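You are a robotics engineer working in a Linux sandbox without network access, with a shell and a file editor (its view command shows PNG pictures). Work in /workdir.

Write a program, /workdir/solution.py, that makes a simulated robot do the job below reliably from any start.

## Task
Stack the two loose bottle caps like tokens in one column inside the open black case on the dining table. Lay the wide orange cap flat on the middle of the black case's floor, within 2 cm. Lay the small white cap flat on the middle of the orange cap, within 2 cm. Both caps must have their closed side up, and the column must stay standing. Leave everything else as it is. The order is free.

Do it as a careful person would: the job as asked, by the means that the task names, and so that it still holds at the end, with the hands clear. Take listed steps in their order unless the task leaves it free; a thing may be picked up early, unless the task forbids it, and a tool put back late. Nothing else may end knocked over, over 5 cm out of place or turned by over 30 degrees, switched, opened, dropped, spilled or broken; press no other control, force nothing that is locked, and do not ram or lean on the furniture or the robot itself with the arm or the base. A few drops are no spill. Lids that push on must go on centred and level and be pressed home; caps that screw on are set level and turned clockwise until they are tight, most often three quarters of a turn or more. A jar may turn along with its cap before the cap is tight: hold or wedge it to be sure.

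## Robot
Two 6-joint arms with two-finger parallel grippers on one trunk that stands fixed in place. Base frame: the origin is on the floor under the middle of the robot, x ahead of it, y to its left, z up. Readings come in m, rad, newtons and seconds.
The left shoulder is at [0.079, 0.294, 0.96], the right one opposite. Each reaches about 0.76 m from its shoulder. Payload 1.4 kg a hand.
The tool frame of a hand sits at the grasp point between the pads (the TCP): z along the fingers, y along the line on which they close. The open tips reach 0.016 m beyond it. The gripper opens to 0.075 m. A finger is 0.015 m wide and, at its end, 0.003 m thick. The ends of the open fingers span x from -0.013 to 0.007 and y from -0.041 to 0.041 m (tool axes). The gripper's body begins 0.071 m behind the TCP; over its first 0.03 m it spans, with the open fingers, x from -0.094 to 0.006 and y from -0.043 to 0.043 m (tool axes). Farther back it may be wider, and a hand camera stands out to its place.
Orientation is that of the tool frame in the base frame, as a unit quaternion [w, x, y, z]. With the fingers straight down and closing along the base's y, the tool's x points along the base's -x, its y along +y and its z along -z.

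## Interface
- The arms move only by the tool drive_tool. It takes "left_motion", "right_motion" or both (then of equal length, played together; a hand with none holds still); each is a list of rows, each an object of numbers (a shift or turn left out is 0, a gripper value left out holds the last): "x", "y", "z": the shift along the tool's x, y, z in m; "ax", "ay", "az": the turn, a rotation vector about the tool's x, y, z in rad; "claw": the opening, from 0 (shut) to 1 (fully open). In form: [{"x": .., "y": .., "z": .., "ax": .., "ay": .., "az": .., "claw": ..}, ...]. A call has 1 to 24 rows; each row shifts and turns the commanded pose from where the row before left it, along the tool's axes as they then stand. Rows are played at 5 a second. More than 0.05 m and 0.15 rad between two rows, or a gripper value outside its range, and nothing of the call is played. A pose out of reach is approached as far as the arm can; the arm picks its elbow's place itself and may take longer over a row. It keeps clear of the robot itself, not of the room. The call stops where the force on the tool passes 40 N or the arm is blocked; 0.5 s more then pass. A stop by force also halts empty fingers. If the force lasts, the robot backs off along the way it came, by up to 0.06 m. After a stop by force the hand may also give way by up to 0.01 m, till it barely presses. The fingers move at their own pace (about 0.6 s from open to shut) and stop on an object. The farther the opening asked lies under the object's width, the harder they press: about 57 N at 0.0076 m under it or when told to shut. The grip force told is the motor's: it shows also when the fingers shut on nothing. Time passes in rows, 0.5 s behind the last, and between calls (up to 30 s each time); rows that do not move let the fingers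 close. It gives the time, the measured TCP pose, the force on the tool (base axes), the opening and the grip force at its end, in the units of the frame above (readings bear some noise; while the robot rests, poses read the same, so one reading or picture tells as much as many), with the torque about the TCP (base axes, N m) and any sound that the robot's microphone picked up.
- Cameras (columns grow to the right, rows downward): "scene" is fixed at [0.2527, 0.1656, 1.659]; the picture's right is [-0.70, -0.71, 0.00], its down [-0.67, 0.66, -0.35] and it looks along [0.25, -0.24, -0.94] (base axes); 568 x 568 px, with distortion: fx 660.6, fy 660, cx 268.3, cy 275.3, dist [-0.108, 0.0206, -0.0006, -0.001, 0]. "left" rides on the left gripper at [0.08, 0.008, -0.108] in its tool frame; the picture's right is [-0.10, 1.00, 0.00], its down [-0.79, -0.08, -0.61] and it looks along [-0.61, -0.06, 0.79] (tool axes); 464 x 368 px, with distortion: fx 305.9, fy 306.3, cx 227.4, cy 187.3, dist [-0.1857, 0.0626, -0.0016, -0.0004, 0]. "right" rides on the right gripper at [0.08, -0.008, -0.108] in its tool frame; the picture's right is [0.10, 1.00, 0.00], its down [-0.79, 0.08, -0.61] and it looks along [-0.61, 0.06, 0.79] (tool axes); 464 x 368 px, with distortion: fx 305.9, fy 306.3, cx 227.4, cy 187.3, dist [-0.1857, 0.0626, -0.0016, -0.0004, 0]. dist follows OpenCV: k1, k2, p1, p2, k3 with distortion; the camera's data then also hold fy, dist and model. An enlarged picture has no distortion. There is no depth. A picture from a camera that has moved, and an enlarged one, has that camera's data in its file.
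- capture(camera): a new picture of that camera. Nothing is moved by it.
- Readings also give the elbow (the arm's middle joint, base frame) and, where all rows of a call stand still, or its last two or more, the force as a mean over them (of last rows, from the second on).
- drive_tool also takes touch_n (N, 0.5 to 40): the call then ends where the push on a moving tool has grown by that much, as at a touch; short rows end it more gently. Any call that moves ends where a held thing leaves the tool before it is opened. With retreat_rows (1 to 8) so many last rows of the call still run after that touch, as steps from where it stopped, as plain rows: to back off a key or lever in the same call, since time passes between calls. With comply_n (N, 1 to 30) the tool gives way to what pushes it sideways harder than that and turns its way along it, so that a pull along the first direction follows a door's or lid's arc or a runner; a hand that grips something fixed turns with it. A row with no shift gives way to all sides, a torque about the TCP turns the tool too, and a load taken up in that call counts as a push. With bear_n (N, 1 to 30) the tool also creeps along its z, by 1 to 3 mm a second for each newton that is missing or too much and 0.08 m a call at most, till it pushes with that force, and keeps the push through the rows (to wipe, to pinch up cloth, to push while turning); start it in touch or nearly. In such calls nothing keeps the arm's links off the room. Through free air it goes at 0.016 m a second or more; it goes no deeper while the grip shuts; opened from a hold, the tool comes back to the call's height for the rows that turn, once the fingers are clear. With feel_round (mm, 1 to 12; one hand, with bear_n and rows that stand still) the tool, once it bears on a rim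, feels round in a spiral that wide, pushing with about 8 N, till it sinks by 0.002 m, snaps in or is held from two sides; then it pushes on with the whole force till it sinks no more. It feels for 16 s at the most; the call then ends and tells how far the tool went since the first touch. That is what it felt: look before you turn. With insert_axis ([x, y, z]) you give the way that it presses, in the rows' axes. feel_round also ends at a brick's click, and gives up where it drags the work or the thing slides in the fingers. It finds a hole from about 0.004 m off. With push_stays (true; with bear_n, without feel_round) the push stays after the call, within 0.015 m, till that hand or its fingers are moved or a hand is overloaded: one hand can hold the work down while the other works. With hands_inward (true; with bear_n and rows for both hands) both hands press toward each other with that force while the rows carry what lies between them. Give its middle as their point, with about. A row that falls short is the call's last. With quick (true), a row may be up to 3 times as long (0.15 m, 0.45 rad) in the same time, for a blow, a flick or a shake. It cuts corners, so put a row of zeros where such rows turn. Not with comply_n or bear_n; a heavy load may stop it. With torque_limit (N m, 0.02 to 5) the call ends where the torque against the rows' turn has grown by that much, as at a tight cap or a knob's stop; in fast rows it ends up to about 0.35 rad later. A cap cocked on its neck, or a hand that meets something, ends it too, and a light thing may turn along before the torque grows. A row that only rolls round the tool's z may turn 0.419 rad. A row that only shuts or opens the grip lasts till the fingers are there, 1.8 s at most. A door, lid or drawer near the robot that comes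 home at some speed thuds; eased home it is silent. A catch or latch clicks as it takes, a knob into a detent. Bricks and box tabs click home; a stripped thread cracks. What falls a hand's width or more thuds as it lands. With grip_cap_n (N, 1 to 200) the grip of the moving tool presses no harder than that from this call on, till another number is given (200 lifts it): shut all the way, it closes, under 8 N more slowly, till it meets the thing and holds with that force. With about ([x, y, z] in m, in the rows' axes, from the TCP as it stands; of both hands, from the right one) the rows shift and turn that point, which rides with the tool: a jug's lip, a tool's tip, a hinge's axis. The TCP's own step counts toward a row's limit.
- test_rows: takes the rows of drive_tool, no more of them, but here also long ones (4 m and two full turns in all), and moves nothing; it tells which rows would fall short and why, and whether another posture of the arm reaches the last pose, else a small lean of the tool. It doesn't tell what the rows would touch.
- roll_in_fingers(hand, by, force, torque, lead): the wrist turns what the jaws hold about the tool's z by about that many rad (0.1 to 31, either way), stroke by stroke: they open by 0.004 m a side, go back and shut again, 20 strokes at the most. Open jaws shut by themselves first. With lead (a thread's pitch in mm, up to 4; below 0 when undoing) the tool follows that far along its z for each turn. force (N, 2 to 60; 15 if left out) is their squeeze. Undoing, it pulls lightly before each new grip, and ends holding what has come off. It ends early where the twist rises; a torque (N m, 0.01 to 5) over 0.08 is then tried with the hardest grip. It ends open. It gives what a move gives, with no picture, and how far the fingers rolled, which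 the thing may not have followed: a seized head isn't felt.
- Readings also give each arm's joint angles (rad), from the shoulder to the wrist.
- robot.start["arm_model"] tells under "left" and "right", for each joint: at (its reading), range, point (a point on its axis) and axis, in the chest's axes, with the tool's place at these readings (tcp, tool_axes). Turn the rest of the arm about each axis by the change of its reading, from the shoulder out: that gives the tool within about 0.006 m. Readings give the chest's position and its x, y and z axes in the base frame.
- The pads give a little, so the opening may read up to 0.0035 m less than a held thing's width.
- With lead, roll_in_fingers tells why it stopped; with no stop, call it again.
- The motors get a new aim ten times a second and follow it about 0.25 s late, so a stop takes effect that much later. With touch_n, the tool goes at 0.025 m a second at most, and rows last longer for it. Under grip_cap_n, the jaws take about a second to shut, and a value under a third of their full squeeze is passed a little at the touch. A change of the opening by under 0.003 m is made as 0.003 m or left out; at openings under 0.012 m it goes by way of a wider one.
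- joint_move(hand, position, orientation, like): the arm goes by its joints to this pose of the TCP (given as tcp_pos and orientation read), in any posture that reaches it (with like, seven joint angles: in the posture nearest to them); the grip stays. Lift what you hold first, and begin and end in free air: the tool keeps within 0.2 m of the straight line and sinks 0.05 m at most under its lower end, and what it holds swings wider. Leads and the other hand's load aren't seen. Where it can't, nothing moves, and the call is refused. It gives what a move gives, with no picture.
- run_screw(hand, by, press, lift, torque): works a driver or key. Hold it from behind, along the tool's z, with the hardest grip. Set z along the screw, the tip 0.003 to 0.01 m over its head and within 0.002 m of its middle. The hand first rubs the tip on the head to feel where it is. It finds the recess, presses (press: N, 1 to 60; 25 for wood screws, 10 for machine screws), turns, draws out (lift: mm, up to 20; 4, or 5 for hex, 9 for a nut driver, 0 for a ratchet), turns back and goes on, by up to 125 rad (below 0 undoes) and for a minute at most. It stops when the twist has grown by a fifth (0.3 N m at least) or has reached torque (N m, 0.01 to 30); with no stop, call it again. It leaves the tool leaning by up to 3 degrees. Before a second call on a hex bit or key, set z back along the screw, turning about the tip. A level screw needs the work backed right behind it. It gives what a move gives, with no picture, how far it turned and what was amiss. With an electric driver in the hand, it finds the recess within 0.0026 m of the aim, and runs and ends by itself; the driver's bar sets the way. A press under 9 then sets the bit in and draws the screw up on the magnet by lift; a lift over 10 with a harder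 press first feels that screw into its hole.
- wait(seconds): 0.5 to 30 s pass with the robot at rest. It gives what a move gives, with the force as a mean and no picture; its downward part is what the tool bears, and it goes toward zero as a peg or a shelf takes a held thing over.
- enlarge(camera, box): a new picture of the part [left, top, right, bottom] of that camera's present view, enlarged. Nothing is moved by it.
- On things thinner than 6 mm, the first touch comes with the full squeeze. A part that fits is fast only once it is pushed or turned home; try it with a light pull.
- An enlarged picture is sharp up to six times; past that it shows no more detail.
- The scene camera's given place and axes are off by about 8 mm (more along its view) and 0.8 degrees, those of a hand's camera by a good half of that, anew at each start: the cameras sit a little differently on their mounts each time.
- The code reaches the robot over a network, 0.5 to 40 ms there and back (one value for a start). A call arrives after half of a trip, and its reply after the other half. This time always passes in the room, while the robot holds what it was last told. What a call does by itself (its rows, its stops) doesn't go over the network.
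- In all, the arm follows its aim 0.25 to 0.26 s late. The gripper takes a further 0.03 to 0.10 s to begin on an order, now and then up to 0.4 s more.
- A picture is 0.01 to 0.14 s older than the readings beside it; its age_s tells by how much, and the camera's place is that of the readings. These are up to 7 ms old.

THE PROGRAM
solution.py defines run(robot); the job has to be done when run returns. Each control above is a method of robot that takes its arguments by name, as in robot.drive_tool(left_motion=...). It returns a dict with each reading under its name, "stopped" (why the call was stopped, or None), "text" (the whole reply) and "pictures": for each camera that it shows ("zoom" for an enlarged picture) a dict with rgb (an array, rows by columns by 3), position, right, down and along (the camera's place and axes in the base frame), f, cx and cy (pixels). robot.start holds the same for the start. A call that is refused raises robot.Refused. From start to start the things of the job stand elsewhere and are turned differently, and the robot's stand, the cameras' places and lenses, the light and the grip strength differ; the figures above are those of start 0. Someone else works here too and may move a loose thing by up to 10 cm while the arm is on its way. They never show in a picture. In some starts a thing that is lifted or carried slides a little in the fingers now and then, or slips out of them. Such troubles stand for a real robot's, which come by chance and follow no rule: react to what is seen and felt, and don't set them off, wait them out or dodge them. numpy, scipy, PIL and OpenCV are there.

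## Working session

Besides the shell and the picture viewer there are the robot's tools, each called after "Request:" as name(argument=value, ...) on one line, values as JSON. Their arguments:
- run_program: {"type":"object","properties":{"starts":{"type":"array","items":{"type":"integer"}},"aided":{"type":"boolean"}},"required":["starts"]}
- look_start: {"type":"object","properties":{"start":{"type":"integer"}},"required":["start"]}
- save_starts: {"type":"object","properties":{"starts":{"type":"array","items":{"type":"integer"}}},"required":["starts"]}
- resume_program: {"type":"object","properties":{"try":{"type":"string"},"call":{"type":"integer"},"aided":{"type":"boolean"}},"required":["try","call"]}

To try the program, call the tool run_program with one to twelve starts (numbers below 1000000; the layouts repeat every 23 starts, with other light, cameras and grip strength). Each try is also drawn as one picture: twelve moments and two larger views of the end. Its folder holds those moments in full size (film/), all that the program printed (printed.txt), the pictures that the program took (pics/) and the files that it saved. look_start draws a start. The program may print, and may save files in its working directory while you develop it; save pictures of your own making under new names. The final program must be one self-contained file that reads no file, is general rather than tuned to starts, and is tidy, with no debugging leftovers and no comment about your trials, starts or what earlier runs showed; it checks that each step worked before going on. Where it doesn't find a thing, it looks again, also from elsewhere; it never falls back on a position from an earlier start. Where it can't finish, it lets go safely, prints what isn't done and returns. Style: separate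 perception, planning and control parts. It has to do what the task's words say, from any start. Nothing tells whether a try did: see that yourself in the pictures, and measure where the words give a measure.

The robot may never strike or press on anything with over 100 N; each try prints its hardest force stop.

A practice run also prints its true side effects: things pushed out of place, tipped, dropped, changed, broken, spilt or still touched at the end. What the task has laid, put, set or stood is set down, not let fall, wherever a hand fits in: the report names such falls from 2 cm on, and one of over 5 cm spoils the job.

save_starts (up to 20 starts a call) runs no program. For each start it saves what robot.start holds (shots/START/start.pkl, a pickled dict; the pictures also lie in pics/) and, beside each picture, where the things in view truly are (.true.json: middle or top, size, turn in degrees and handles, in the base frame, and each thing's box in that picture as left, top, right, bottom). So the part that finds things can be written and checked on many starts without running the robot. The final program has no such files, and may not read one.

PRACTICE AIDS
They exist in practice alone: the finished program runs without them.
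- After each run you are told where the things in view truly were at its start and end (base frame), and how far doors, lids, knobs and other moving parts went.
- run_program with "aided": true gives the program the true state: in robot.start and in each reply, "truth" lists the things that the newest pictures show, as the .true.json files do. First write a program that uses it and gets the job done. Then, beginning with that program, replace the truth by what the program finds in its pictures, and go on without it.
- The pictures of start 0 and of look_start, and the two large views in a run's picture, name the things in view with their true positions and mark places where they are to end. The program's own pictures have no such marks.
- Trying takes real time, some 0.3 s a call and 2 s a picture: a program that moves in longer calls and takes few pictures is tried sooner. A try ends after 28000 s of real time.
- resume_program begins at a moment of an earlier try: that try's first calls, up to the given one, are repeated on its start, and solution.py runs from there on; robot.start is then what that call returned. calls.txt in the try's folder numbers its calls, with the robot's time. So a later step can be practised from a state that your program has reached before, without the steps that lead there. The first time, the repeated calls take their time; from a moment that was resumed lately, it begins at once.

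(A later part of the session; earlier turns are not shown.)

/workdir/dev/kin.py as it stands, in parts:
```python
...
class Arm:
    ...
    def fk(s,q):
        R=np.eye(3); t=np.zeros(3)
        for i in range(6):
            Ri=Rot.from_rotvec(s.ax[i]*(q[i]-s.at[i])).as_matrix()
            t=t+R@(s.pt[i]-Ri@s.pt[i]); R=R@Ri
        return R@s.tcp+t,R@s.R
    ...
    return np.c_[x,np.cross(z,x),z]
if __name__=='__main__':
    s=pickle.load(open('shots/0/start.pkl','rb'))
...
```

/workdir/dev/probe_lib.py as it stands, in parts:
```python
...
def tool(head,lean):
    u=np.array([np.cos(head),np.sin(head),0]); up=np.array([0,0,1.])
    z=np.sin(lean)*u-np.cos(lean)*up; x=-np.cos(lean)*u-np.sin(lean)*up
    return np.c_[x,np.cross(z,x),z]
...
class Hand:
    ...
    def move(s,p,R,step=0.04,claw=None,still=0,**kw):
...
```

Request:
run_program(starts=[0], aided=true)

```text
start 0: the program ran to its end; ended at 61 s after 80 calls; force stops 0; side effects: none; picture: runs/004_start0/film.png
truly, at the start (base frame, m): detergent bottle cap middle [0.439, 0.043, 0.77], turned -45.0 degrees; black case top [0.639, -0.076, 0.764], turned -163.0 degrees; lotion bottle cap middle [0.51, 0.114, 0.769], turned -45.0 degrees; aa battery middle [0.39, 0.135, 0.767], turned -45.0 degrees; plastic carrier bag middle [0.524, 0.387, 0.806]; storage case middle [0.639, -0.076, 0.779], turned -163.0 degrees; overshoe pouch middle [0.731, 0.201, 0.769], turned -105.0 degrees
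truly, at the end (base frame, m): detergent bottle cap middle [0.439, 0.043, 0.77], turned -45.0 degrees; black case top [0.639, -0.076, 0.764], turned -163.0 degrees; lotion bottle cap middle [0.51, 0.114, 0.769], turned -45.0 degrees; storage case middle [0.639, -0.076, 0.779], turned -163.0 degrees; plastic carrier bag middle [0.524, 0.387, 0.806]; aa battery middle [0.39, 0.135, 0.767], turned -45.0 degrees; overshoe pouch middle [0.731, 0.201, 0.769], turned -105.0 degrees
6   25.2   ] rot [12.4883 -0.1885 16.0611] F [2.7, 1.3, 0.6] gap 0.075 0.0 None []
right t=57.3 cmd [ 0.6035 -0.0783  0.88  ] err [ -41.6048 -124.7105   22.9   ] rot [12.4112  0.0691 15.985 ] F [-2.3, 0.4, 0.9] gap 0.075 0.0 None []
right t=58.0 cmd [ 0.6047 -0.0811  0.88  ] err [ -42.573  -125.1473   22.5   ] rot [12.5383  0.1901 16.0692] F [7.3, 2.6, 1.7] gap 0.075 0.0 None []
right t=58.7 cmd [ 0.6035 -0.0783  0.88  ] err [ -42.1048 -126.3105   21.7   ] rot [12.3759  0.2827 16.0102] F [1.0, 0.4, -0.4] gap 0.075 0.1 None []
right t=59.4 cmd [ 0.6023 -0.0755  0.88  ] err [ -41.3365 -128.0736   21.8   ] rot [12.3382  0.2901 15.9022] F [0.6, -1.4, -0.2] gap 0.075 0.2 None []
right t=60.1 cmd [ 0.6012 -0.0728  0.88  ] err [ -40.9683 -126.2368   21.9   ] rot [12.1557  0.2833 15.7226] F [-0.4, -1.0, 0.1] gap 0.075 0.1 None []
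right t=60.9 cmd [ 0.6  -0.07  0.88] err [ -39.4 -126.    23.1] rot [11.9809 -0.0102 15.7633] F [-3.8, -2.3, -2.2] gap 0.075 0.1 None []
{'stopped': None, 'text': 'right hand would fall short: row 6, 7, 8 (row 6: the arm is stretched; short by 0.007 m and 0.0 rad; no clear posture reaches the last pose from here; it does with the tool turned by [0.035, -0.524, 0.0] rad about the base axes)', 'right hand would fall short': 'row 6, 7, 8 (row 6: the arm is stretched; short by 0.007 m and 0.0 rad; no clear posture reaches the last pose from here; it does with the tool turned by [0.035, -0.524, 0.0] rad about the base axes)', 'truth': [{'name': 'detergent bottle cap', 'centre': [0.439, 0.043, 0.77], 'size': [0.045, 0.045, 0.02], 'yaw': -45.0, 'tilt': 0, 'foot_top_z': [0.76, 0.78]}, {'name': 'black case', 'top': [0.639, -0.076, 0.764], 'size': [0.147, 0.117], 'yaw': -163.0}, {'name': 'lotion bottle cap', 'centre': [0.51, 0.114, 0.769], 'size': [0.029, 0.029, 0.018], 'yaw': -45.0, 'tilt': 0, 'foot_top_z': [0.76, 0.778]}, {'name': 'storage case', 'centre': [0.639, -0.076, 0.779], 'size': [0.153, 0.123, 0.038], 'yaw': -163.0, 'tilt': 0, 'foot_top_z': [0.76, 0.797]}, {'name': 'plastic carrier bag', 'centre': [0.524, 0.387, 0.806], 'corners': [[0.686, 0.426, 0.817], [0.517, 0.576, 0.831], [0.354, 0.367, 0.831], [0.513, 0.214, 0.801]], 'top_z': 0.86}, {'name': 'aa battery', 'centre': [0.39, 0.135, 0.767], 'size': [0.05, 0.014, 0.015], 'yaw': -45.0, 'tilt': 0, 'foot_top_z': [0.76, 0.774]}, {'name': 'overshoe pouch', 'centre': [0.731, 0.201, 0.769], 'size': [0.187, 0.217, 0.015], 'yaw': -105.0, 'tilt': 2, 'foot_top_z': [0.759, 0.78]}], 'pictures': {}}
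```

```bash
cd /workdir; head -20 runs/004_start0/printed.txt | cut -c1-330; ls runs/004_start0/pics | grep png
```

```text
right t=1.2 cmd [ 0.4  -0.12  0.98] err [-1.7  0.   4.1] rot [-0.4584 -0.4584  0.1146] F [-9.0, -3.3, -4.5] gap 0.075 0.1 None []
left t=3.1 cmd [0.4 0.2 1. ] err [-0.4 -1.9 -1.3] rot [-0.2773  0.5547 -0.2159] F [1.3, -2.0, 0.5] gap 0.075 0.2 None []
left t=5.6 cmd [0.4  0.1  1.02] err [ 0.8  1.3 -0.8] rot [-0.6501  0.1745 -0.2238] F [-7.1, 0.6, -3.3] gap 0.075 0.1 None []
left t=8.1 cmd [0.4 0.2 1. ] err [ 0.9 -1.6 -2.1] rot [0.1238 0.1006 0.3419] F [-2.5, -0.9, -1.5] gap 0.075 0.1 None []
left t=10.4 cmd [0.3  0.42 1.03] err [ 0.2 -1.7 -2. ] rot [ 0.0685 -0.453   0.6369] F [-1.5, -1.5, -0.8] gap 0.075 0.0 None []
right t=11.8 cmd [0.4  0.   0.93] err [ -1.7 -60.9  27.7] rot [-0.1667 -0.5515 20.4096] F [-9.5, -6.5, -3.5] gap 0.075 0.1 None []
right t=13.3 cmd [0.4  0.   0.93] err [ -1.4 -60.4  27.7] rot [-0.1667 -0.5515 20.4096] F [-4.6, -3.6, -2.0] gap 0.075 0.1 None []
right t=15.0 cmd [0.4  0.   0.93] err [ -1.5 -60.4  27.7] rot [-0.1666 -0.5514 20.2967] F [-4.5, -3.2, -1.7] gap 0.045 0.0 None []
right t=16.7 cmd [0.4  0.   0.93] err [ -1.4 -60.4  27.7] rot [-0.1667 -0.5515 20.4096] F [-2.6, -2.4, -0.6] gap 0.026 0.1 None []
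right t=18.5 cmd [0.4  0.   0.93] err [ -1.4 -60.4  27.6] rot [-0.1666 -0.5513 20.1838] F [-3.9, -3.4, -1.4] gap 0.0 43.8 None []
right t=20.4 cmd [0.4  0.   0.93] err [ -1.4 -60.4  27.6] rot [-0.1271 -0.6593 20.0709] F [-3.4, -1.7, -1.3] gap 0.075 0.1 None []
right t=22.4 cmd [ 0.6  -0.07  0.88] err [ -38.4 -122.7   19.7] rot [11.8226  0.2813 16.2044] F [-0.6, 0.9, -0.1] gap 0.075 0.1 None []
right t=23.1 cmd [ 0.6   -0.07   0.883] err [ -38.4 -122.9   17.1] rot [11.9852  0.1886 16.2634] F [3.2, -0.2, -2.4] gap 0.075 0.0 None []
right t=23.8 cmd [ 0.6   -0.07   0.886] err [ -39.6 -122.7   15.1] rot [11.9082  0.4462 16.1871] F [2.2, 0.6, -2.5] gap 0.075 0.0 None []
right t=24.5 cmd [ 0.6   -0.07   0.889] err [ -40.7 -123.5   13.3] rot [11.8904  0.5531 16.1998] F [-0.1, -0.1, -2.0] gap 0.075 0.2 None []
right t=25.2 cmd [ 0.6   -0.07   0.892] err [ -39.8 -123.6   14.5] rot [11.9082  0.4462 16.1871] F [-0.7, 0.0, -2.9] gap 0.075 0.0 None []
right t=25.9 cmd [ 0.6   -0.07   0.895] err [ -40.2 -123.4   14.6] rot [11.8904  0.5531 16.1998] F [1.0, 1.1, -2.1] gap 0.075 0.1 None []
right t=26.6 cmd [ 0.6   -0.07   0.892] err [ -40.2 -123.3   17.4] rot [11.8904  0.5531 16.1998] F [0.2, 0.2, -2.5] gap 0.075 0.1 None []
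right t=27.4 cmd [ 0.6   -0.07   0.889] err [ -39.8 -123.3   20.6] rot [11.9082  0.4462 16.1871] F [1.5, 0.2, 1.2] gap 0.075 0.0 None []
right t=28.1 cmd [ 0.6   -0.07   0.886] err [ -38.1 -122.8   23.9] rot [11.8421 -0.0684 16.0519] F [-0.3, 0.1, 0.3] gap 0.075 0.0 None []
000_left.png
000_right.png
000_scene.png
005_left.png
006_zoom.png
007_zoom.png
013_right.png
014_zoom.png
016_right.png
017_zoom.png
019_right.png
020_zoom.png
023_right.png
024_zoom.png
026_right.png
027_zoom.png
```

```bash
cd /workdir; python3 - <<'E'
import cv2,numpy as np
P='runs/004_start0/pics/'
def g(n): 
    a=cv2.imread(P+n+'.png'); o=np.zeros((372,464,3),np.uint8); a=a[:372,:464]; o[:a.shape[0],:a.shape[1]]=a; return o
cv2.imwrite('dev/v.png',np.vstack([np.hstack([g('005_left'),g('006_zoom'),g('007_zoom')]),np.hstack([g('014_zoom'),g('020_zoom'),g('024_zoom')])]))
E
cat > dev/p3.py <<'E'
def run(robot):
    L=Hand(robot,'left'); Rr=Hand(robot,'right')
    print(Rr.move([0.40,-0.12,0.98],tool(0,0))['text'])
    L.move([0.30,0.42,1.03],tool(0.3,0))
    print(Rr.move([0.40,0.0,0.93],tool(0.7,0))['text'])
E
cat dev/probe_lib.py dev/p3.py > solution.py
```

```text
(no output)
```

View /workdir/dev/v.png

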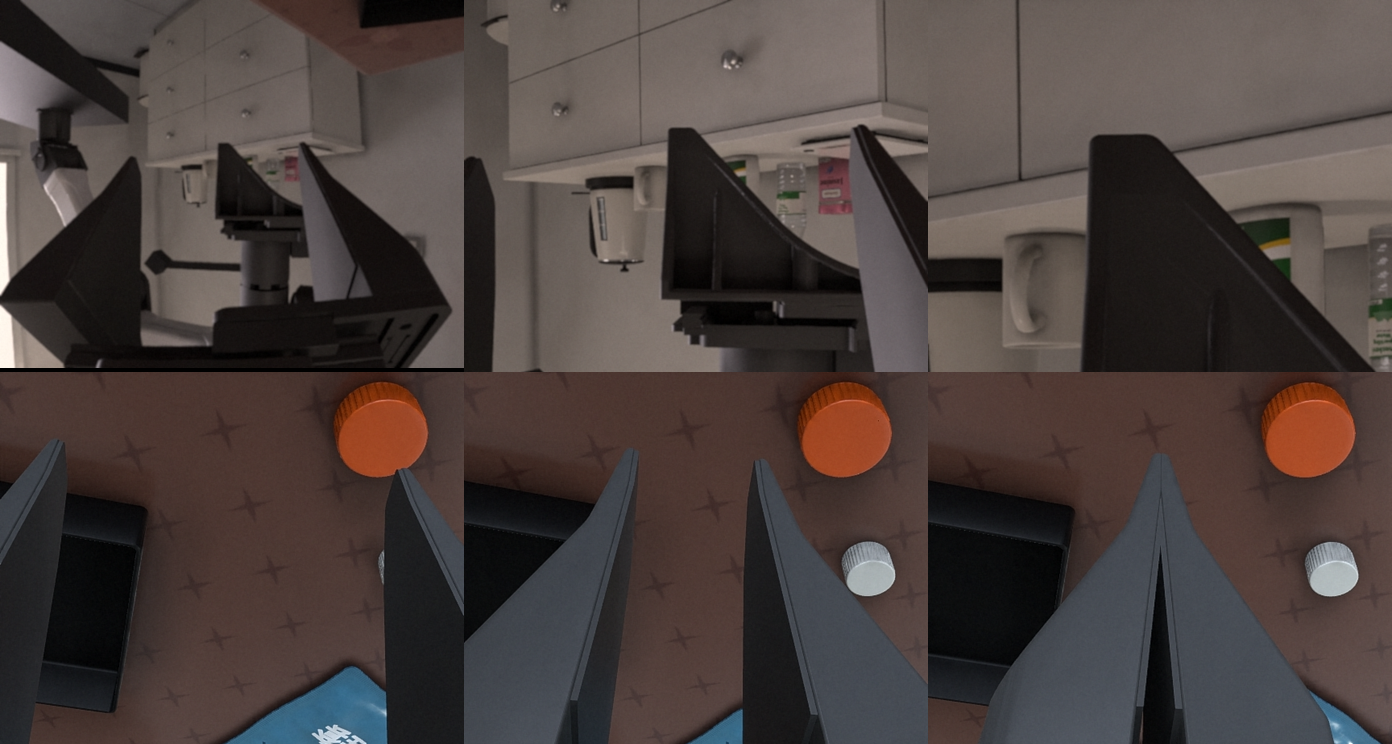

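Request:
run_program(starts=[0])

```text
start 0: the program ran to its end; ended at 4 s after 3 calls; force stops 0; side effects: none; picture: runs/005_start0/film.png
truly, at the start (base frame, m): detergent bottle cap middle [0.439, 0.043, 0.77], turned -45.0 degrees; black case top [0.639, -0.076, 0.764], turned -163.0 degrees; lotion bottle cap middle [0.51, 0.114, 0.769], turned -45.0 degrees; aa battery middle [0.39, 0.135, 0.767], turned -45.0 degrees; plastic carrier bag middle [0.524, 0.387, 0.806]; storage case middle [0.639, -0.076, 0.779], turned -163.0 degrees; overshoe pouch middle [0.731, 0.201, 0.769], turned -105.0 degrees
truly, at the end (base frame, m): detergent bottle cap middle [0.439, 0.043, 0.77], turned -45.0 degrees; lotion bottle cap middle [0.51, 0.114, 0.769], turned -45.0 degrees; aa battery middle [0.39, 0.135, 0.767], turned -45.0 degrees; storage case middle [0.639, -0.076, 0.779], turned -163.0 degrees; plastic carrier bag middle [0.524, 0.387, 0.806]
right t=1.1 cmd [ 0.4  -0.12  0.98] err [-1.1 -0.4  4. ] rot [-0.4584 -0.3438  0.    ] F [-8.3, -2.8, -4.3] gap 0.075 0.1 None []
t: 1.1
left_tcp_pos: [0.3387, 0.206, 0.9541]
left_orientation: [0.004, -0.001, 1.0, 0.001]
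left_wrist_force: [0.1, 0.3, 0.6]
left_ft_torque: [-0.01, -0.02, 0.0]
left_finger_gap: 0.075
left_grip_force: 0.1
left_joint angles: [0.286, 0.241, 0.0, 1.656, 1.237, 1.576, 0.286]
left_elbow: [0.14, 0.277, 1.216]
right_tcp_pos: [0.3989, -0.1204, 0.984]
right_orientation: [0.003, 0.0, 1.0, 0.004]
right_wrist_force: [-8.3, -2.8, -4.3]
right_ft_torque: [0.01, -0.01, -0.05]
right_finger_gap: 0.075
right_grip_force: 0.1
right_joint angles: [0.436, 0.62, 0.0, 0.993, 1.518, 1.566, 0.438]
right_elbow: [0.2171, -0.2273, 1.1751]
right joints allow a turn about the tool's z of: [1.571, -2.618]
chest position: [-0.0, 0.0001, 0.96]
chest axes: [[1.0, 0.0, 0.0], [0.0, 1.0, 0.0], [0.0, 0.0, 1.0]]
left t=2.9 cmd [0.3  0.42 1.03] err [-1.2 -2.6  0.7] rot [ 0.0171 -0.1133 -0.0597] F [-5.3, -4.7, -4.6] gap 0.075 0.2 None []
right t=4.2 cmd [0.4  0.   0.93] err [ -2.2 -51.5  24.1] rot [-0.1561 -0.9141 17.1497] F [-9.6, -7.4, -2.8] gap 0.075 0.0 None []
t: 4.2
left_tcp_pos: [0.299, 0.4176, 1.0307]
left_orientation: [0.002, -0.15, 0.989, 0.001]
left_wrist_force: [-2.3, -1.6, -1.8]
left_ft_torque: [0.03, -0.01, 0.02]
left_finger_gap: 0.075
left_grip_force: 0.1
left_joint angles: [-0.435, 0.159, 0.0, 1.452, 1.527, 1.573, -0.133]
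left_elbow: [0.1158, 0.3262, 1.221]
right_tcp_pos: [0.3978, -0.0515, 0.9541]
right_orientation: [0.007, -0.199, 0.98, 0.004]
right_wrist_force: [-9.6, -7.4, -2.8]
right_ft_torque: [0.1, -0.02, 0.0]
right_finger_gap: 0.075
right_grip_force: 0.0
right_joint angles: [0.613, 0.813, 0.0, 0.785, 1.527, 1.569, 0.209]
right_elbow: [0.233, -0.1781, 1.142]
right hand out of reach, approached as far as the arm can: row 4 (row 4: joint 4 at its end (1 is at the shoulder); short by 0.012 m and 0.052 rad)
right joints allow a turn about the tool's z of: [1.92, -2.269]
chest position: [-0.0, 0.0001, 0.96]
chest axes: [[1.0, 0.0, 0.0], [0.0, 1.0, 0.0], [0.0, 0.0, 1.0]]
```

```bash
cd /workdir; python3 - <<'E'
import sys; sys.path.insert(0,'dev')
from kin import *
np.set_printoptions(precision=1,suppress=True,linewidth=200)
s=pickle.load(open('shots/0/start.pkl','rb'))
a=Arm(s['arm_model']['right'],np.array([0,0,0.96]))
rec=pickle.load(open('runs/004_start0/rec.pkl','rb'))
q0=np.array(rec[0][2]['right_joint angles'])[J]; p0=np.array(rec[0][2]['right_tcp_pos'])
for p,R,r in rec[:36]:
    q=np.array(r['right_joint angles'])[J]
    print('cmd',(p-rec[-1][0])*1000,'meas',(np.array(r['right_tcp_pos'])-p0)*1000,'dq',(q-q0)*1000,'fkerr',(a.fk(q)[0]-r['right_tcp_pos'])*1000,r['right_wrist_force'])
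E
```

```text
cmd [0. 0. 3.] meas [0. 0. 0.] dq [0. 0. 0. 0. 0. 0.] fkerr [ 0.1 -0.6  0.2] [3.2, -0.2, -2.4]
cmd [0. 0. 6.] meas [-1.2  0.2  1. ] dq [ 2. -3. -2.  7.  2.  0.] fkerr [ 0.4 -0.3  0.7] [2.2, 0.6, -2.5]
cmd [0. 0. 9.] meas [-2.3 -0.6  2.2] dq [ 0. -5. -3. 16.  0.  0.] fkerr [ 0.2 -0.5 -0.2] [-0.1, -0.1, -2.0]
cmd [ 0.  0. 12.] meas [-1.4 -0.7  6.4] dq [  0.  -8. -16.  28.   0.   0.] fkerr [ 0.4 -0.1  0.4] [-0.7, 0.0, -2.9]
cmd [ 0.  0. 15.] meas [-1.8 -0.5  9.5] dq [  0. -12. -23.  40.   0.   0.] fkerr [ 0.4 -0.4  0.4] [1.0, 1.1, -2.1]
cmd [ 0.  0. 12.] meas [-1.8 -0.4  9.3] dq [  0. -12. -23.  40.   0.   0.] fkerr [ 0.4 -0.5  0.6] [0.2, 0.2, -2.5]
cmd [0. 0. 9.] meas [-1.4 -0.4  9.5] dq [  0. -12. -23.  39.   0.   0.] fkerr [ 0.2 -0.5  0.5] [1.5, 0.2, 1.2]
cmd [0. 0. 6.] meas [0.3 0.1 9.8] dq [  2. -12. -19.  28.   2.   0.] fkerr [-0.4  0.   0. ] [-0.3, 0.1, 0.3]
cmd [0. 0. 3.] meas [ 0.5 -0.3  8.7] dq [  0. -12. -12.  18.   2.   0.] fkerr [-0.2 -0.5 -0.3] [3.5, 1.6, 0.9]
cmd [0. 0. 0.] meas [0.2 0.3 7.3] dq [  2. -12.  -7.  11.   2.   0.] fkerr [ 0.  -0.1  0.1] [4.5, 2.1, 0.5]
cmd [ 0.  0. -3.] meas [0.1 0.  5.4] dq [  2. -12.   0.   2.   2.   0.] fkerr [0.1 0.2 0.6] [2.6, 0.1, 1.1]
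cmd [ 0.  0. -6.] meas [0.6 0.1 3.4] dq [  2. -10.  11. -12.   2.   0.] fkerr [-0.5  0.  -0.8] [0.4, 0.5, 1.7]
cmd [ 0.  0. -9.] meas [1.2 0.1 2.3] dq [  0. -10.  16. -24.   2.   0.] fkerr [ 0.2 -0.7 -0.1] [-4.7, -0.6, 0.6]
cmd [  0.   0. -12.] meas [2.  0.2 0.3] dq [  2.  -5.  16. -30.   2.   0.] fkerr [0.2 0.4 0.1] [-1.1, 1.3, 1.7]
cmd [ 0.  0. -9.] meas [2.  0.  0.5] dq [  0.  -5.  16. -30.   2.   0.] fkerr [ 0.4 -0.4 -0.1] [-1.2, -0.6, 0.5]
cmd [ 0.  0. -6.] meas [ 1.5 -0.1  0.5] dq [  0.  -5.  16. -28.   2.  -2.] fkerr [ 0.5 -0.5 -0.3] [-0.3, -0.1, 0.7]
cmd [ 0.  0. -3.] meas [-0.3 -0.6 -0.4] dq [  0.  -5.  14. -16.   2.  -2.] fkerr [ 0.3 -0.4 -0.1] [-6.9, -0.7, -1.7]
cmd [0. 0. 0.] meas [-1.  0.  1.] dq [ 2. -7.  9. -5.  2.  0.] fkerr [-0.  -0.1  0.1] [-3.2, -1.1, -3.1]
cmd [2.8 1.2 0. ] meas [ 1.8 -0.3  4.2] dq [ 0. -5. -3.  0.  2. -2.] fkerr [-0.5 -0.4 -0.4] [-4.3, 0.2, -0.8]
cmd [5.5 2.3 0. ] meas [5.1 0.1 8.6] dq [ -1.  -3. -21.   5.   2.  -3.] fkerr [ 0.1 -0.5  0.1] [-7.7, -0.7, -2.1]
cmd [8.3 3.5 0. ] meas [8.1 0.  7.9] dq [ -1.   9. -38.   9.   2.  -3.] fkerr [0.2 0.3 0.4] [-5.8, -0.4, -1.2]
cmd [11.1  4.7  0. ] meas [10.5  0.6  8.4] dq [ -1.  18. -54.  16.   2.  -3.] fkerr [0.1 0.3 0.4] [-5.7, -1.5, -0.7]
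cmd [13.8  5.8  0. ] meas [13.8  1.1  7.7] dq [ -3.  32. -71.  21.   2.  -3.] fkerr [-0.2 -0.6 -0.4] [-5.6, -2.1, -1.6]
cmd [11.1  4.7  0. ] meas [14.   1.2  8.3] dq [ -1.  32. -73.  23.   2.  -3.] fkerr [-0.5  0.4 -0.5] [0.9, 1.0, 1.7]
cmd [8.3 3.5 0. ] meas [9.1 0.5 2.2] dq [ -1.  30. -54.  21.   2.  -3.] fkerr [-0.1 -0.  -0. ] [2.9, 1.9, 0.5]
cmd [5.5 2.3 0. ] meas [ 5.7 -0.4 -1.1] dq [ -1.  26. -38.  18.   2.  -3.] fkerr [-0.2  0.1 -0.1] [9.0, 1.9, 1.3]
cmd [2.8 1.2 0. ] meas [ 2.8 -1.1 -1.7] dq [ -1.  18. -24.  14.   2.  -3.] fkerr [0.1 0.2 0. ] [7.9, 1.3, 0.2]
cmd [0. 0. 0.] meas [-0.7 -1.6 -1.9] dq [-1.  4. -2.  5.  2. -3.] fkerr [ 0.3 -0.1  0.3] [8.4, 2.7, 0.3]
cmd [-2.8 -1.2  0. ] meas [-3.2 -1.5 -1.3] dq [ 0. -5. 11.  4.  2. -3.] fkerr [-0.2 -0.4 -0.3] [5.1, 1.1, 0.6]
cmd [-5.5 -2.3  0. ] meas [-5.9 -1.7 -1.4] dq [  0. -15.  28.  -3.   2.  -3.] fkerr [-0.2 -0.8 -0.5] [5.3, 1.0, -0.4]
cmd [-8.3 -3.5  0. ] meas [-9.4 -2.5 -0.5] dq [  2. -29.  44.  -7.   2.  -3.] fkerr [0.3 0.3 0.2] [3.8, 1.4, 0.5]
cmd [-11.1  -4.7   0. ] meas [-11.7  -2.7  -0.3] dq [  2. -38.  60. -12.   2.  -3.] fkerr [-0.3 -0.1 -0.8] [4.9, 0.7, 0.6]
cmd [-8.3 -3.5  0. ] meas [-11.6  -3.   -0.5] dq [  2. -38.  58. -12.   2.  -3.] fkerr [0.1 0.3 0.1] [0.7, 0.9, -0.2]
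cmd [-5.5 -2.3  0. ] meas [-8.9 -2.7  2.6] dq [  0. -38.  49. -12.   2.  -3.] fkerr [ 0.2 -0.4  0.2] [-2.0, -1.1, -1.3]
cmd [-2.8 -1.2  0. ] meas [-3.1 -1.3  8.3] dq [  0. -33.  25. -10.   2.  -3.] fkerr [ 0.3 -0.4  0.4] [-8.5, -2.4, -1.3]
cmd [0. 0. 0.] meas [ 0.3 -0.8  7.4] dq [  0. -21.  11.  -9.   2.  -3.] fkerr [-0.1 -0.2  0.3] [-6.1, -1.7, 0.3]
```

```bash
cd /workdir; mkdir -p src; cat > dev/ctl0.py <<'E'
import numpy as np, pickle, cv2
from scipy.spatial.transform import Rotation
np.set_printoptions(precision=4,suppress=True,linewidth=200)
UP=np.array([0,0,1.])
def turn(v): return cv2.Rodrigues(np.asarray(v,float))[0]
def turn_of(R): return Rotation.from_matrix(R).as_rotvec()
def level(h): return np.array([np.cos(h),np.sin(h),0.])
def tool_axes(heading,lean):
    u=level(heading); z=np.sin(lean)*u-np.cos(lean)*UP; x=-np.cos(lean)*u-np.sin(lean)*UP
    return np.column_stack([x,np.cross(z,x),z])
JO=[0,1,3,4,5,6]
class ArmModel:
    def __init__(s,m,chest):
        s.zero=np.array(m['at'])[JO]; s.range=np.array(m['range'])[JO]
        s.points=np.array(m['point'])[JO]+chest; a=np.array(m['axis'])[JO]; s.axes=a/np.linalg.norm(a,axis=1,keepdims=True)
        s.tcp=np.array(m['tcp'])+chest; s.tool=Rotation.from_matrix(np.array(m['tool_axes']).T).as_matrix()
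        s.base=s.points[0]
    def chain(s,q):
        R=np.eye(3); t=np.zeros(3); P=[];A=[]
        for p,a,d in zip(s.points,s.axes,q-s.zero):
            P.append(R@p+t); A.append(R@a)
            S=turn(a*d); t=t+R@(p-S@p); R=R@S
        return R@s.tcp+t,R@s.tool,np.array(P),np.array(A)
    def forward(s,q): return s.chain(q)[:2]
    def inverse(s,p,R,q=None):
        q=s.zero.copy() if q is None else q.copy()
        lo=s.range[:,0]+0.02; hi=s.range[:,1]-0.02; lo[2]=0.30
        for _ in range(40):
            a,B,P,A=s.chain(q); e=np.r_[p-a,0.2*cv2.Rodrigues(R@B.T)[0].ravel()]
            if np.linalg.norm(e)<1e-5: return q
            Jm=np.vstack([np.cross(A,a-P).T,0.2*A.T])
            d=np.linalg.solve(Jm.T@Jm+1e-6*np.eye(6),Jm.T@e)
            q=np.clip(q+d*min(1,0.4/np.abs(d).max()),lo,hi)
        return None
    def bearing(s,p): return np.arctan2(p[1]-s.base[1],p[0]-s.base[0])
PLAY=np.array([5,6,6,7,4,4])*1e-3
class Arm:
    def __init__(s,robot,side):
        s.robot=robot; s.side=side; s.r=robot.start
        s.model=ArmModel(robot.start['arm_model'][side],np.array(robot.start['chest position']))
        s.aim=s.q.copy(); s.slack=np.zeros(6); s.log=[]
    @property
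    def q(s): return np.array(s.r[s.side+'_joint angles'])[JO]
    @property
    def pose(s):
        w,x,y,z=s.r[s.side+'_orientation']
        return np.array(s.r[s.side+'_tcp_pos']),Rotation.from_quat([x,y,z,w]).as_matrix()
    def play(s,aim,step=0.04,**kw):
        p0,R0=s.model.forward(s.aim); p1,R1=s.model.forward(aim); rv=turn_of(R0.T@R1)
        n=int(max(1,np.ceil(np.linalg.norm(p1-p0)/step),np.ceil(np.linalg.norm(rv)/0.12)))
        rows=[]; q=s.aim; q0=s.q
        for i in range(n):
            Rc=R0@turn(rv*i/n)
            rows.append(dict(zip(('x','y','z','ax','ay','az'),map(float,np.r_[Rc.T@(p1-p0)/n,rv/n]))))
            q2=s.model.inverse(p0+(p1-p0)*(i+1)/n,R0@turn(rv*(i+1)/n),q)
            if q2 is None: print('PATH IK FAIL',i,n); continue
            s.slack=np.clip(s.slack+q2-q,-PLAY,PLAY); q=q2
        for i in range(0,n,24): s.r=s.robot.drive_tool(**{s.side+'_motion':rows[i:i+24]},**kw)
        s.log.append((s.aim.copy(),aim.copy(),q0,s.q,s.slack.copy()))
        s.aim=aim
        if s.r['stopped'] or 'out of reach' in s.r['text']:
            print('STOP',s.r['stopped'],[l for l in s.r['text'].split('\n') if 'reach' in l]); s.aim=s.q; s.slack[:]=0
    def go(s,p,R,tol=0.0015,tries=4,step=0.04):
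        goal=s.model.inverse(p,R,s.q); assert goal is not None,('unreachable',p)
        errs=[]
        for k in range(tries):
            e=goal-s.q; mv=np.abs(e)>0.0012
            s.play(s.aim+mv*(e+np.sign(e)*PLAY-s.slack),step)
            errs.append(np.round((s.pose[0]-p)*1000,1).tolist())
            if np.linalg.norm(s.pose[0]-p)<tol: break
        print(s.side,'t',s.r['t'],'go',p,errs,s.r[s.side+'_wrist_force'],s.r[s.side+'_finger_gap'])
    def grip(s,gap,**kw):
        s.r=s.robot.drive_tool(**{s.side+'_motion':[{'claw':gap/0.075}]+[{}if 0 else {'x':0.}]*3},**kw)
        print('grip',s.r[s.side+'_finger_gap'],s.r[s.side+'_grip_force'],s.r['stopped'])
E
cat > dev/p4.py <<'E'
def truth(r,name):
    for t in r['truth']:
        if t['name']==name: return np.array(t.get('centre',t.get('top')))
def run(robot):
    arms={h:Arm(robot,h) for h in ('left','right')}
    shots=[]
    def shoot(cam,tag):
        r=robot.capture(camera=cam); r['tag']=tag; r['cam']=cam; shots.append(r); return r
    def park(a):
        h=0.7 if a.side=='left' else -0.7
        a.go(np.r_[a.model.base[:2],1.0]+0.28*level(h),tool_axes(h,np.radians(25)),tries=1)
    def need(a,p):
        for l in range(20,52):
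            if all(a.model.inverse(p+UP*dz+0.012*level(a.model.bearing(p)),tool_axes(a.model.bearing(p),np.radians(l))) is not None for dz in (0.01,0.065)): return l
        return 99
    try:
        for a in arms.values(): park(a)
        for name,dest,H in (('detergent bottle cap','black case',0.02),('lotion bottle cap','detergent bottle cap',0.018)):
            r=shoot('scene','survey')
            src=truth(r,name); dst=truth(r,dest)
            if dst is None: dst=truth(robot.start,dest)
            if dest!='black case': dst=dst+UP*0.01
            src=src-UP*H/2
            lean,side=min((max(need(a,src),need(a,dst)),h) for h,a in arms.items())
            print('PLAN',name,side,lean,src,dst)
            if lean>47: return
            a=arms[side]; lean=np.radians(lean)
            hd=a.model.bearing(src); u=level(hd); T=tool_axes(hd,lean)
            g=src+UP*0.022-u*0.005
            a.go(g-u*0.12+UP*0.12,T,tries=1); shoot(side,'far '+name)
            a.go(g-u*0.04+UP*0.06,T,tries=1); r=shoot(side,'view '+name)
            s2=truth(r,name)
            if s2 is not None and np.linalg.norm(s2-UP*H/2-src)>0.003: print('MOVED',s2); g+=s2-UP*H/2-src
            a.go(g+UP*0.03,T); shoot(side,'hover '+name)
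            a.go(g,T); shoot(side,'grasp '+name)
            a.grip(0,grip_cap_n=20); r=shoot(side,'shut '+name); print('cap',truth(r,name),'tcp',a.pose[0])
            a.go(g+UP*0.05,T,tries=1,step=0.02); r=shoot(side,'lifted '+name); c=truth(r,name); print('cap',c,'tcp',a.pose[0])
            hd=a.model.bearing(dst); u=level(hd); T=tool_axes(hd,lean)
            g=dst+UP*0.022-u*0.005; hi=np.r_[g[:2],0.835]
            a.go(hi-u*0.12,T,tries=1,step=0.025); r=shoot(side,'carry '+name); print('cap',truth(r,name),'tcp',a.pose[0])
            a.go(hi-u*0.06,T,tries=1,step=0.025); r=shoot(side,'near '+name); print('cap',truth(r,name),'tcp',a.pose[0])
            a.go(hi,T,step=0.025); r=shoot(side,'above '+name); c=truth(r,name); print('cap',c,'tcp',a.pose[0])
            if c is None or np.linalg.norm(c-a.pose[0])>0.04: print('LOST'); a.grip(0.075); park(a); shoot('scene','end'); return
            g=a.pose[0]+dst-(c-UP*H/2)
            a.go(g+UP*0.012,T,step=0.02); r=shoot(side,'low '+name); print('cap',truth(r,name),'tcp',a.pose[0])
            goal=a.model.inverse(g+UP*0.012,T,a.q)
            for dz in range(9,-13,-3):
                nxt=a.model.inverse(g+UP*dz/1000,T,goal); e=nxt-goal; goal=nxt
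                a.play(a.aim+e+np.sign(e)*PLAY-a.slack)
                print(dz,(a.pose[0]-g)*1000,a.r[side+'_wrist_force'],truth(a.r,name))
            r=shoot(side,'down '+name); print('cap',truth(r,name),'tcp',a.pose[0])
            nxt=a.model.inverse(g,T,goal); a.play(a.aim+nxt-goal); print('relief',(a.pose[0]-g)*1000)
            a.grip(a.r[side+'_finger_gap']+0.014); print('open',(a.pose[0]-g)*1000); shoot(side,'open '+name)
            a.go(np.r_[g[:2]-0.02*u[:2],0.85],T,tries=1,step=0.02); a.grip(0.075); shoot(side,'left '+name)
            a.go(np.r_[g[:2]-0.15*u[:2],0.92],T,tries=1)
            park(a)
        shoot('scene','end')
    finally:
        pickle.dump(dict(shots=shots,log={h:a.log for h,a in arms.items()},start=robot.start),open('log.pkl','wb'))
        print('.'*1500)
E
cat dev/ctl0.py dev/p4.py > solution.py
```

```text
(no output)
```

Request:
run_program(starts=[0], aided=true)

```text
start 0: the program ran to its end; ended at 79 s after 92 calls; force stops 0; side effects: none; picture: runs/006_start0/film.png
truly, at the start (base frame, m): detergent bottle cap middle [0.439, 0.043, 0.77], turned -45.0 degrees; black case top [0.639, -0.076, 0.764], turned -163.0 degrees; lotion bottle cap middle [0.51, 0.114, 0.769], turned -45.0 degrees; aa battery middle [0.39, 0.135, 0.767], turned -45.0 degrees; plastic carrier bag middle [0.524, 0.387, 0.806]; storage case middle [0.639, -0.076, 0.779], turned -163.0 degrees; overshoe pouch middle [0.731, 0.201, 0.769], turned -105.0 degrees
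truly, at the end (base frame, m): detergent bottle cap middle [0.643, -0.072, 0.774], turned -66.0 degrees; black case top [0.639, -0.076, 0.764], turned -163.0 degrees; lotion bottle cap middle [0.646, -0.071, 0.793], turned -66.0 degrees; plastic carrier bag middle [0.524, 0.387, 0.806]; aa battery middle [0.39, 0.135, 0.767], turned -45.0 degrees
 [1.4, -1.2, -2.5], [-4.0, 0.3, -5.4]] [12.9, 4.3, -1.9] 0.0287
cap [ 0.641 -0.075  0.799] tcp [ 0.6371 -0.0744  0.8101]
9 [-1.3  0.8  6.6] [-4.6, -1.4, 0.5] [ 0.644 -0.073  0.8  ]
6 [-1.8  2.1  6.9] [3.6, 1.1, -0.1] [ 0.644 -0.073  0.8  ]
3 [-0.5  2.3  7.2] [2.4, -0.5, 1.5] [ 0.645 -0.072  0.8  ]
0 [-0.1  3.2  6.7] [0.4, -0.7, 1.8] [ 0.646 -0.072  0.8  ]
-3 [-0.1  3.1  4. ] [-0.6, -1.4, 1.1] [ 0.646 -0.071  0.798]
-6 [0.4 3.3 1.9] [0.9, -0.3, 2.1] [ 0.646 -0.071  0.796]
-9 [ 0.3  3.1 -0.4] [1.1, -0.6, 2.7] [ 0.646 -0.071  0.793]
-12 [ 2.2  3.9 -0.7] [0.4, 0.6, 2.2] [ 0.648 -0.07   0.793]
cap [ 0.648 -0.07   0.793] tcp [ 0.6433 -0.0708  0.8028]
relief [ 0.   3.5 -0.1]
grip 0.0426 0.1 None
open [ 0.   3.3 -0.1]
right t 73.5 go [ 0.6225 -0.082   0.85  ] [[-1.5, -3.2, -10.7]] [9.8, 4.5, -0.2] 0.0426
grip 0.0747 0.1 None
right t 76.4 go [ 0.5014 -0.1292  0.92  ] [[5.6, 2.1, 5.1]] [5.8, 1.5, 0.6] 0.0747
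right t 79.1 go [ 0.2742 -0.4803  1.    ] [[-6.5, 1.2, -1.4]] [-1.6, 3.1, -2.7] 0.0747
............................................................................................................................................................................................................................................................................................................................................................................................................................................................................................................................................................................................................................................................................................................................................................................................................................................................................................................................................................................................................................................................................................................................................................................................................................................................................................................................................................................................................................................................................................................................................................
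```

```bash
cd /workdir; head -52 runs/006_start0/printed.txt | cut -c1-220; cat > dev/mont.py <<'E'
import sys,pickle,cv2,numpy as np
def mont(ims,cols,out,scale=1):
    ims=[cv2.resize(i,(int(464*scale),int(368*scale)),interpolation=cv2.INTER_AREA) if i.shape[:2]!=(int(368*scale),int(464*scale)) else i for i in ims]
    while len(ims)%cols: ims.append(np.zeros_like(ims[0]))
    cv2.imwrite(out,np.vstack([np.hstack(ims[i:i+cols]) for i in range(0,len(ims),cols)])[:,:,::-1])
if __name__=='__main__':
    L=pickle.load(open(sys.argv[1]+'/log.pkl','rb'))
    ims=[cv2.putText(s['pictures'][s['cam']]['rgb'].copy(),s['tag'][:14],(5,360),0,0.8,(255,255,0),2) for s in L['shots'] if s['cam']!='scene' and s['tag'].split()[0] not in ('shut','down','hover','near')]
    mont(ims,5,'dev/v.png',0.72)
E
python3 dev/mont.py runs/006_start0
```

```text
left t 2.1 go [0.2742 0.4805 1.    ] [[-2.2, -2.7, -3.5]] [0.0, -1.9, 0.4] 0.075
right t 4.7 go [ 0.2742 -0.4803  1.    ] [[-6.0, -1.2, -1.2]] [-2.1, 4.4, -2.4] 0.075
PLAN detergent bottle cap right 36 [0.439 0.043 0.76 ] [ 0.639 -0.076  0.764]
right t 8.1 go [ 0.3463 -0.0409  0.902 ] [[-8.0, -2.2, -2.1]] [-4.2, -5.1, -1.4] 0.075
right t 9.2 go [0.4056 0.0128 0.842 ] [[3.0, 2.9, -0.0]] [0.9, 1.1, 1.6] 0.075
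right t 11.0 go [0.4353 0.0396 0.812 ] [[-0.3, -0.0, -1.6], [-0.6, 0.4, -0.7]] [-3.8, -4.3, 0.8] 0.075
right t 11.7 go [0.4353 0.0396 0.782 ] [[1.0, -0.1, 0.6]] [0.6, 0.9, 2.7] 0.075
grip 0.0449 16.5 None
cap [0.44  0.042 0.77 ] tcp [0.4357 0.0388 0.7808]
right t 16.2 go [0.4353 0.0396 0.832 ] [[-2.5, 0.9, -5.0]] [-1.6, -1.8, -2.7] 0.0449
cap [0.439 0.042 0.815] tcp [0.4328 0.0405 0.827 ]
right t 18.3 go [ 0.5224 -0.1211  0.835 ] [[-2.5, -2.8, -1.5]] [1.1, 0.3, -0.7] 0.0449
cap [ 0.524 -0.122  0.824] tcp [ 0.5199 -0.1239  0.8335]
right t 19.4 go [ 0.5784 -0.0994  0.835 ] [[1.6, 4.2, 10.8]] [-10.2, -4.3, 0.5] 0.0449
cap [ 0.585 -0.095  0.836] tcp [ 0.58   -0.0952  0.8458]
right t 22.7 go [ 0.6343 -0.0778  0.835 ] [[1.8, -2.4, 1.1], [-0.1, 1.5, -0.2], [0.7, -2.7, -3.9], [-2.6, 0.3, -1.4]] [5.0, 1.4, -1.1] 0.0449
cap [ 0.636 -0.078  0.822] tcp [ 0.6317 -0.0775  0.8336]
right t 26.1 go [ 0.6347 -0.0755  0.7976] [[2.3, 1.1, 3.5], [-3.5, -4.7, -7.9], [1.8, 1.6, 4.5], [2.7, 0.8, 3.9]] [7.7, 3.4, 0.0] 0.0449
cap [ 0.641 -0.072  0.79 ] tcp [ 0.6374 -0.0747  0.8015]
9 [ 1.7 -0.7 11. ] [1.4, 1.5, 1.6] [ 0.64  -0.073  0.786]
6 [ 2.9 -0.1 10.8] [6.8, 3.2, -0.2] [ 0.641 -0.072  0.785]
3 [ 1.9 -0.4  7.7] [0.3, 1.6, 0.4] [ 0.64  -0.073  0.782]
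0 [ 2.1 -0.5  5.4] [-2.1, -0.6, 1.6] [ 0.64  -0.073  0.78 ]
-3 [1.6 2.5 2.1] [-1.4, -1.0, 1.3] [ 0.641 -0.073  0.777]
-6 [ 3.6  0.1 -0.2] [5.9, 2.6, 1.6] [ 0.642 -0.072  0.774]
-9 [ 4.4  0.3 -0.9] [-2.5, -0.1, 2.3] [ 0.643 -0.072  0.774]
-12 [ 5.6  0.5 -0.5] [6.5, 2.4, 1.9] [ 0.644 -0.072  0.774]
cap [ 0.644 -0.071  0.774] tcp [ 0.6403 -0.075   0.7851]
relief [5.6 0.7 0.2]
grip 0.0588 0.0 None
open [ 2.6 -0.3 -1.6]
right t 35.4 go [ 0.616  -0.0827  0.85  ] [[-4.9, 0.1, -14.0]] [10.7, 3.7, -0.8] 0.0588
grip 0.0747 0.0 None
right t 38.3 go [ 0.4948 -0.1296  0.92  ] [[3.5, 1.8, 5.7]] [7.2, 2.1, 1.9] 0.0747
right t 41.0 go [ 0.2742 -0.4803  1.    ] [[-3.0, 1.5, 2.2]] [0.0, 3.1, -3.6] 0.0747
PLAN lotion bottle cap right 39 [0.51  0.114 0.76 ] [ 0.644 -0.072  0.784]
right t 44.9 go [0.418  0.0294 0.902 ] [[-0.6, 2.3, -0.1]] [-6.1, -5.2, -1.3] 0.0747
right t 46.2 go [0.4769 0.0835 0.842 ] [[0.1, -1.2, 2.9]] [2.9, 3.6, 0.1] 0.0747
right t 47.3 go [0.5063 0.1106 0.812 ] [[-0.4, -0.3, -0.6]] [-10.8, -8.9, 0.7] 0.0747
right t 48.0 go [0.5063 0.1106 0.782 ] [[-0.0, -0.5, -0.5]] [-0.9, -1.1, 2.2] 0.0747
grip 0.0289 16.4 None
cap [0.511 0.113 0.769] tcp [0.5069 0.1097 0.7803]
right t 53.9 go [0.5063 0.1106 0.832 ] [[-3.1, -1.6, -9.8]] [3.4, 1.6, -2.0] 0.0287
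cap [0.508 0.11  0.81 ] tcp [0.5032 0.109  0.8222]
right t 56.4 go [ 0.5276 -0.1174  0.835 ] [[1.9, -0.7, 1.5]] [6.2, 2.7, -1.2] 0.0287
cap [ 0.533 -0.116  0.827] tcp [ 0.5295 -0.1181  0.8365]
right t 57.6 go [ 0.5834 -0.0956  0.835 ] [[1.7, -0.9, 8.1]] [-8.3, -3.1, 0.0] 0.0287
cap [ 0.589 -0.094  0.834] tcp [ 0.5851 -0.0965  0.8431]
right t 61.0 go [ 0.6393 -0.0738  0.835 ] [[-0.3, 1.6, 3.1], [1.6, -1.6, 0.5], [0.2, 1.3, -1.6], [-5.2, -3.9, -10.5]] [-3.4, -1.7, -1.6] 0.0287
cap [ 0.637 -0.075  0.814] tcp [ 0.6341 -0.0777  0.8245]
right t 64.4 go [ 0.6411 -0.0747  0.8155] [[6.8, 2.3, 17.3], [-5.1, -1.0, -9.9], [1.4, -1.2, -2.5], [-4.0, 0.3, -5.4]] [12.9, 4.3, -1.9] 0.0287
cap [ 0.641 -0.075  0.799] tcp [ 0.6371 -0.0744  0.8101]
```

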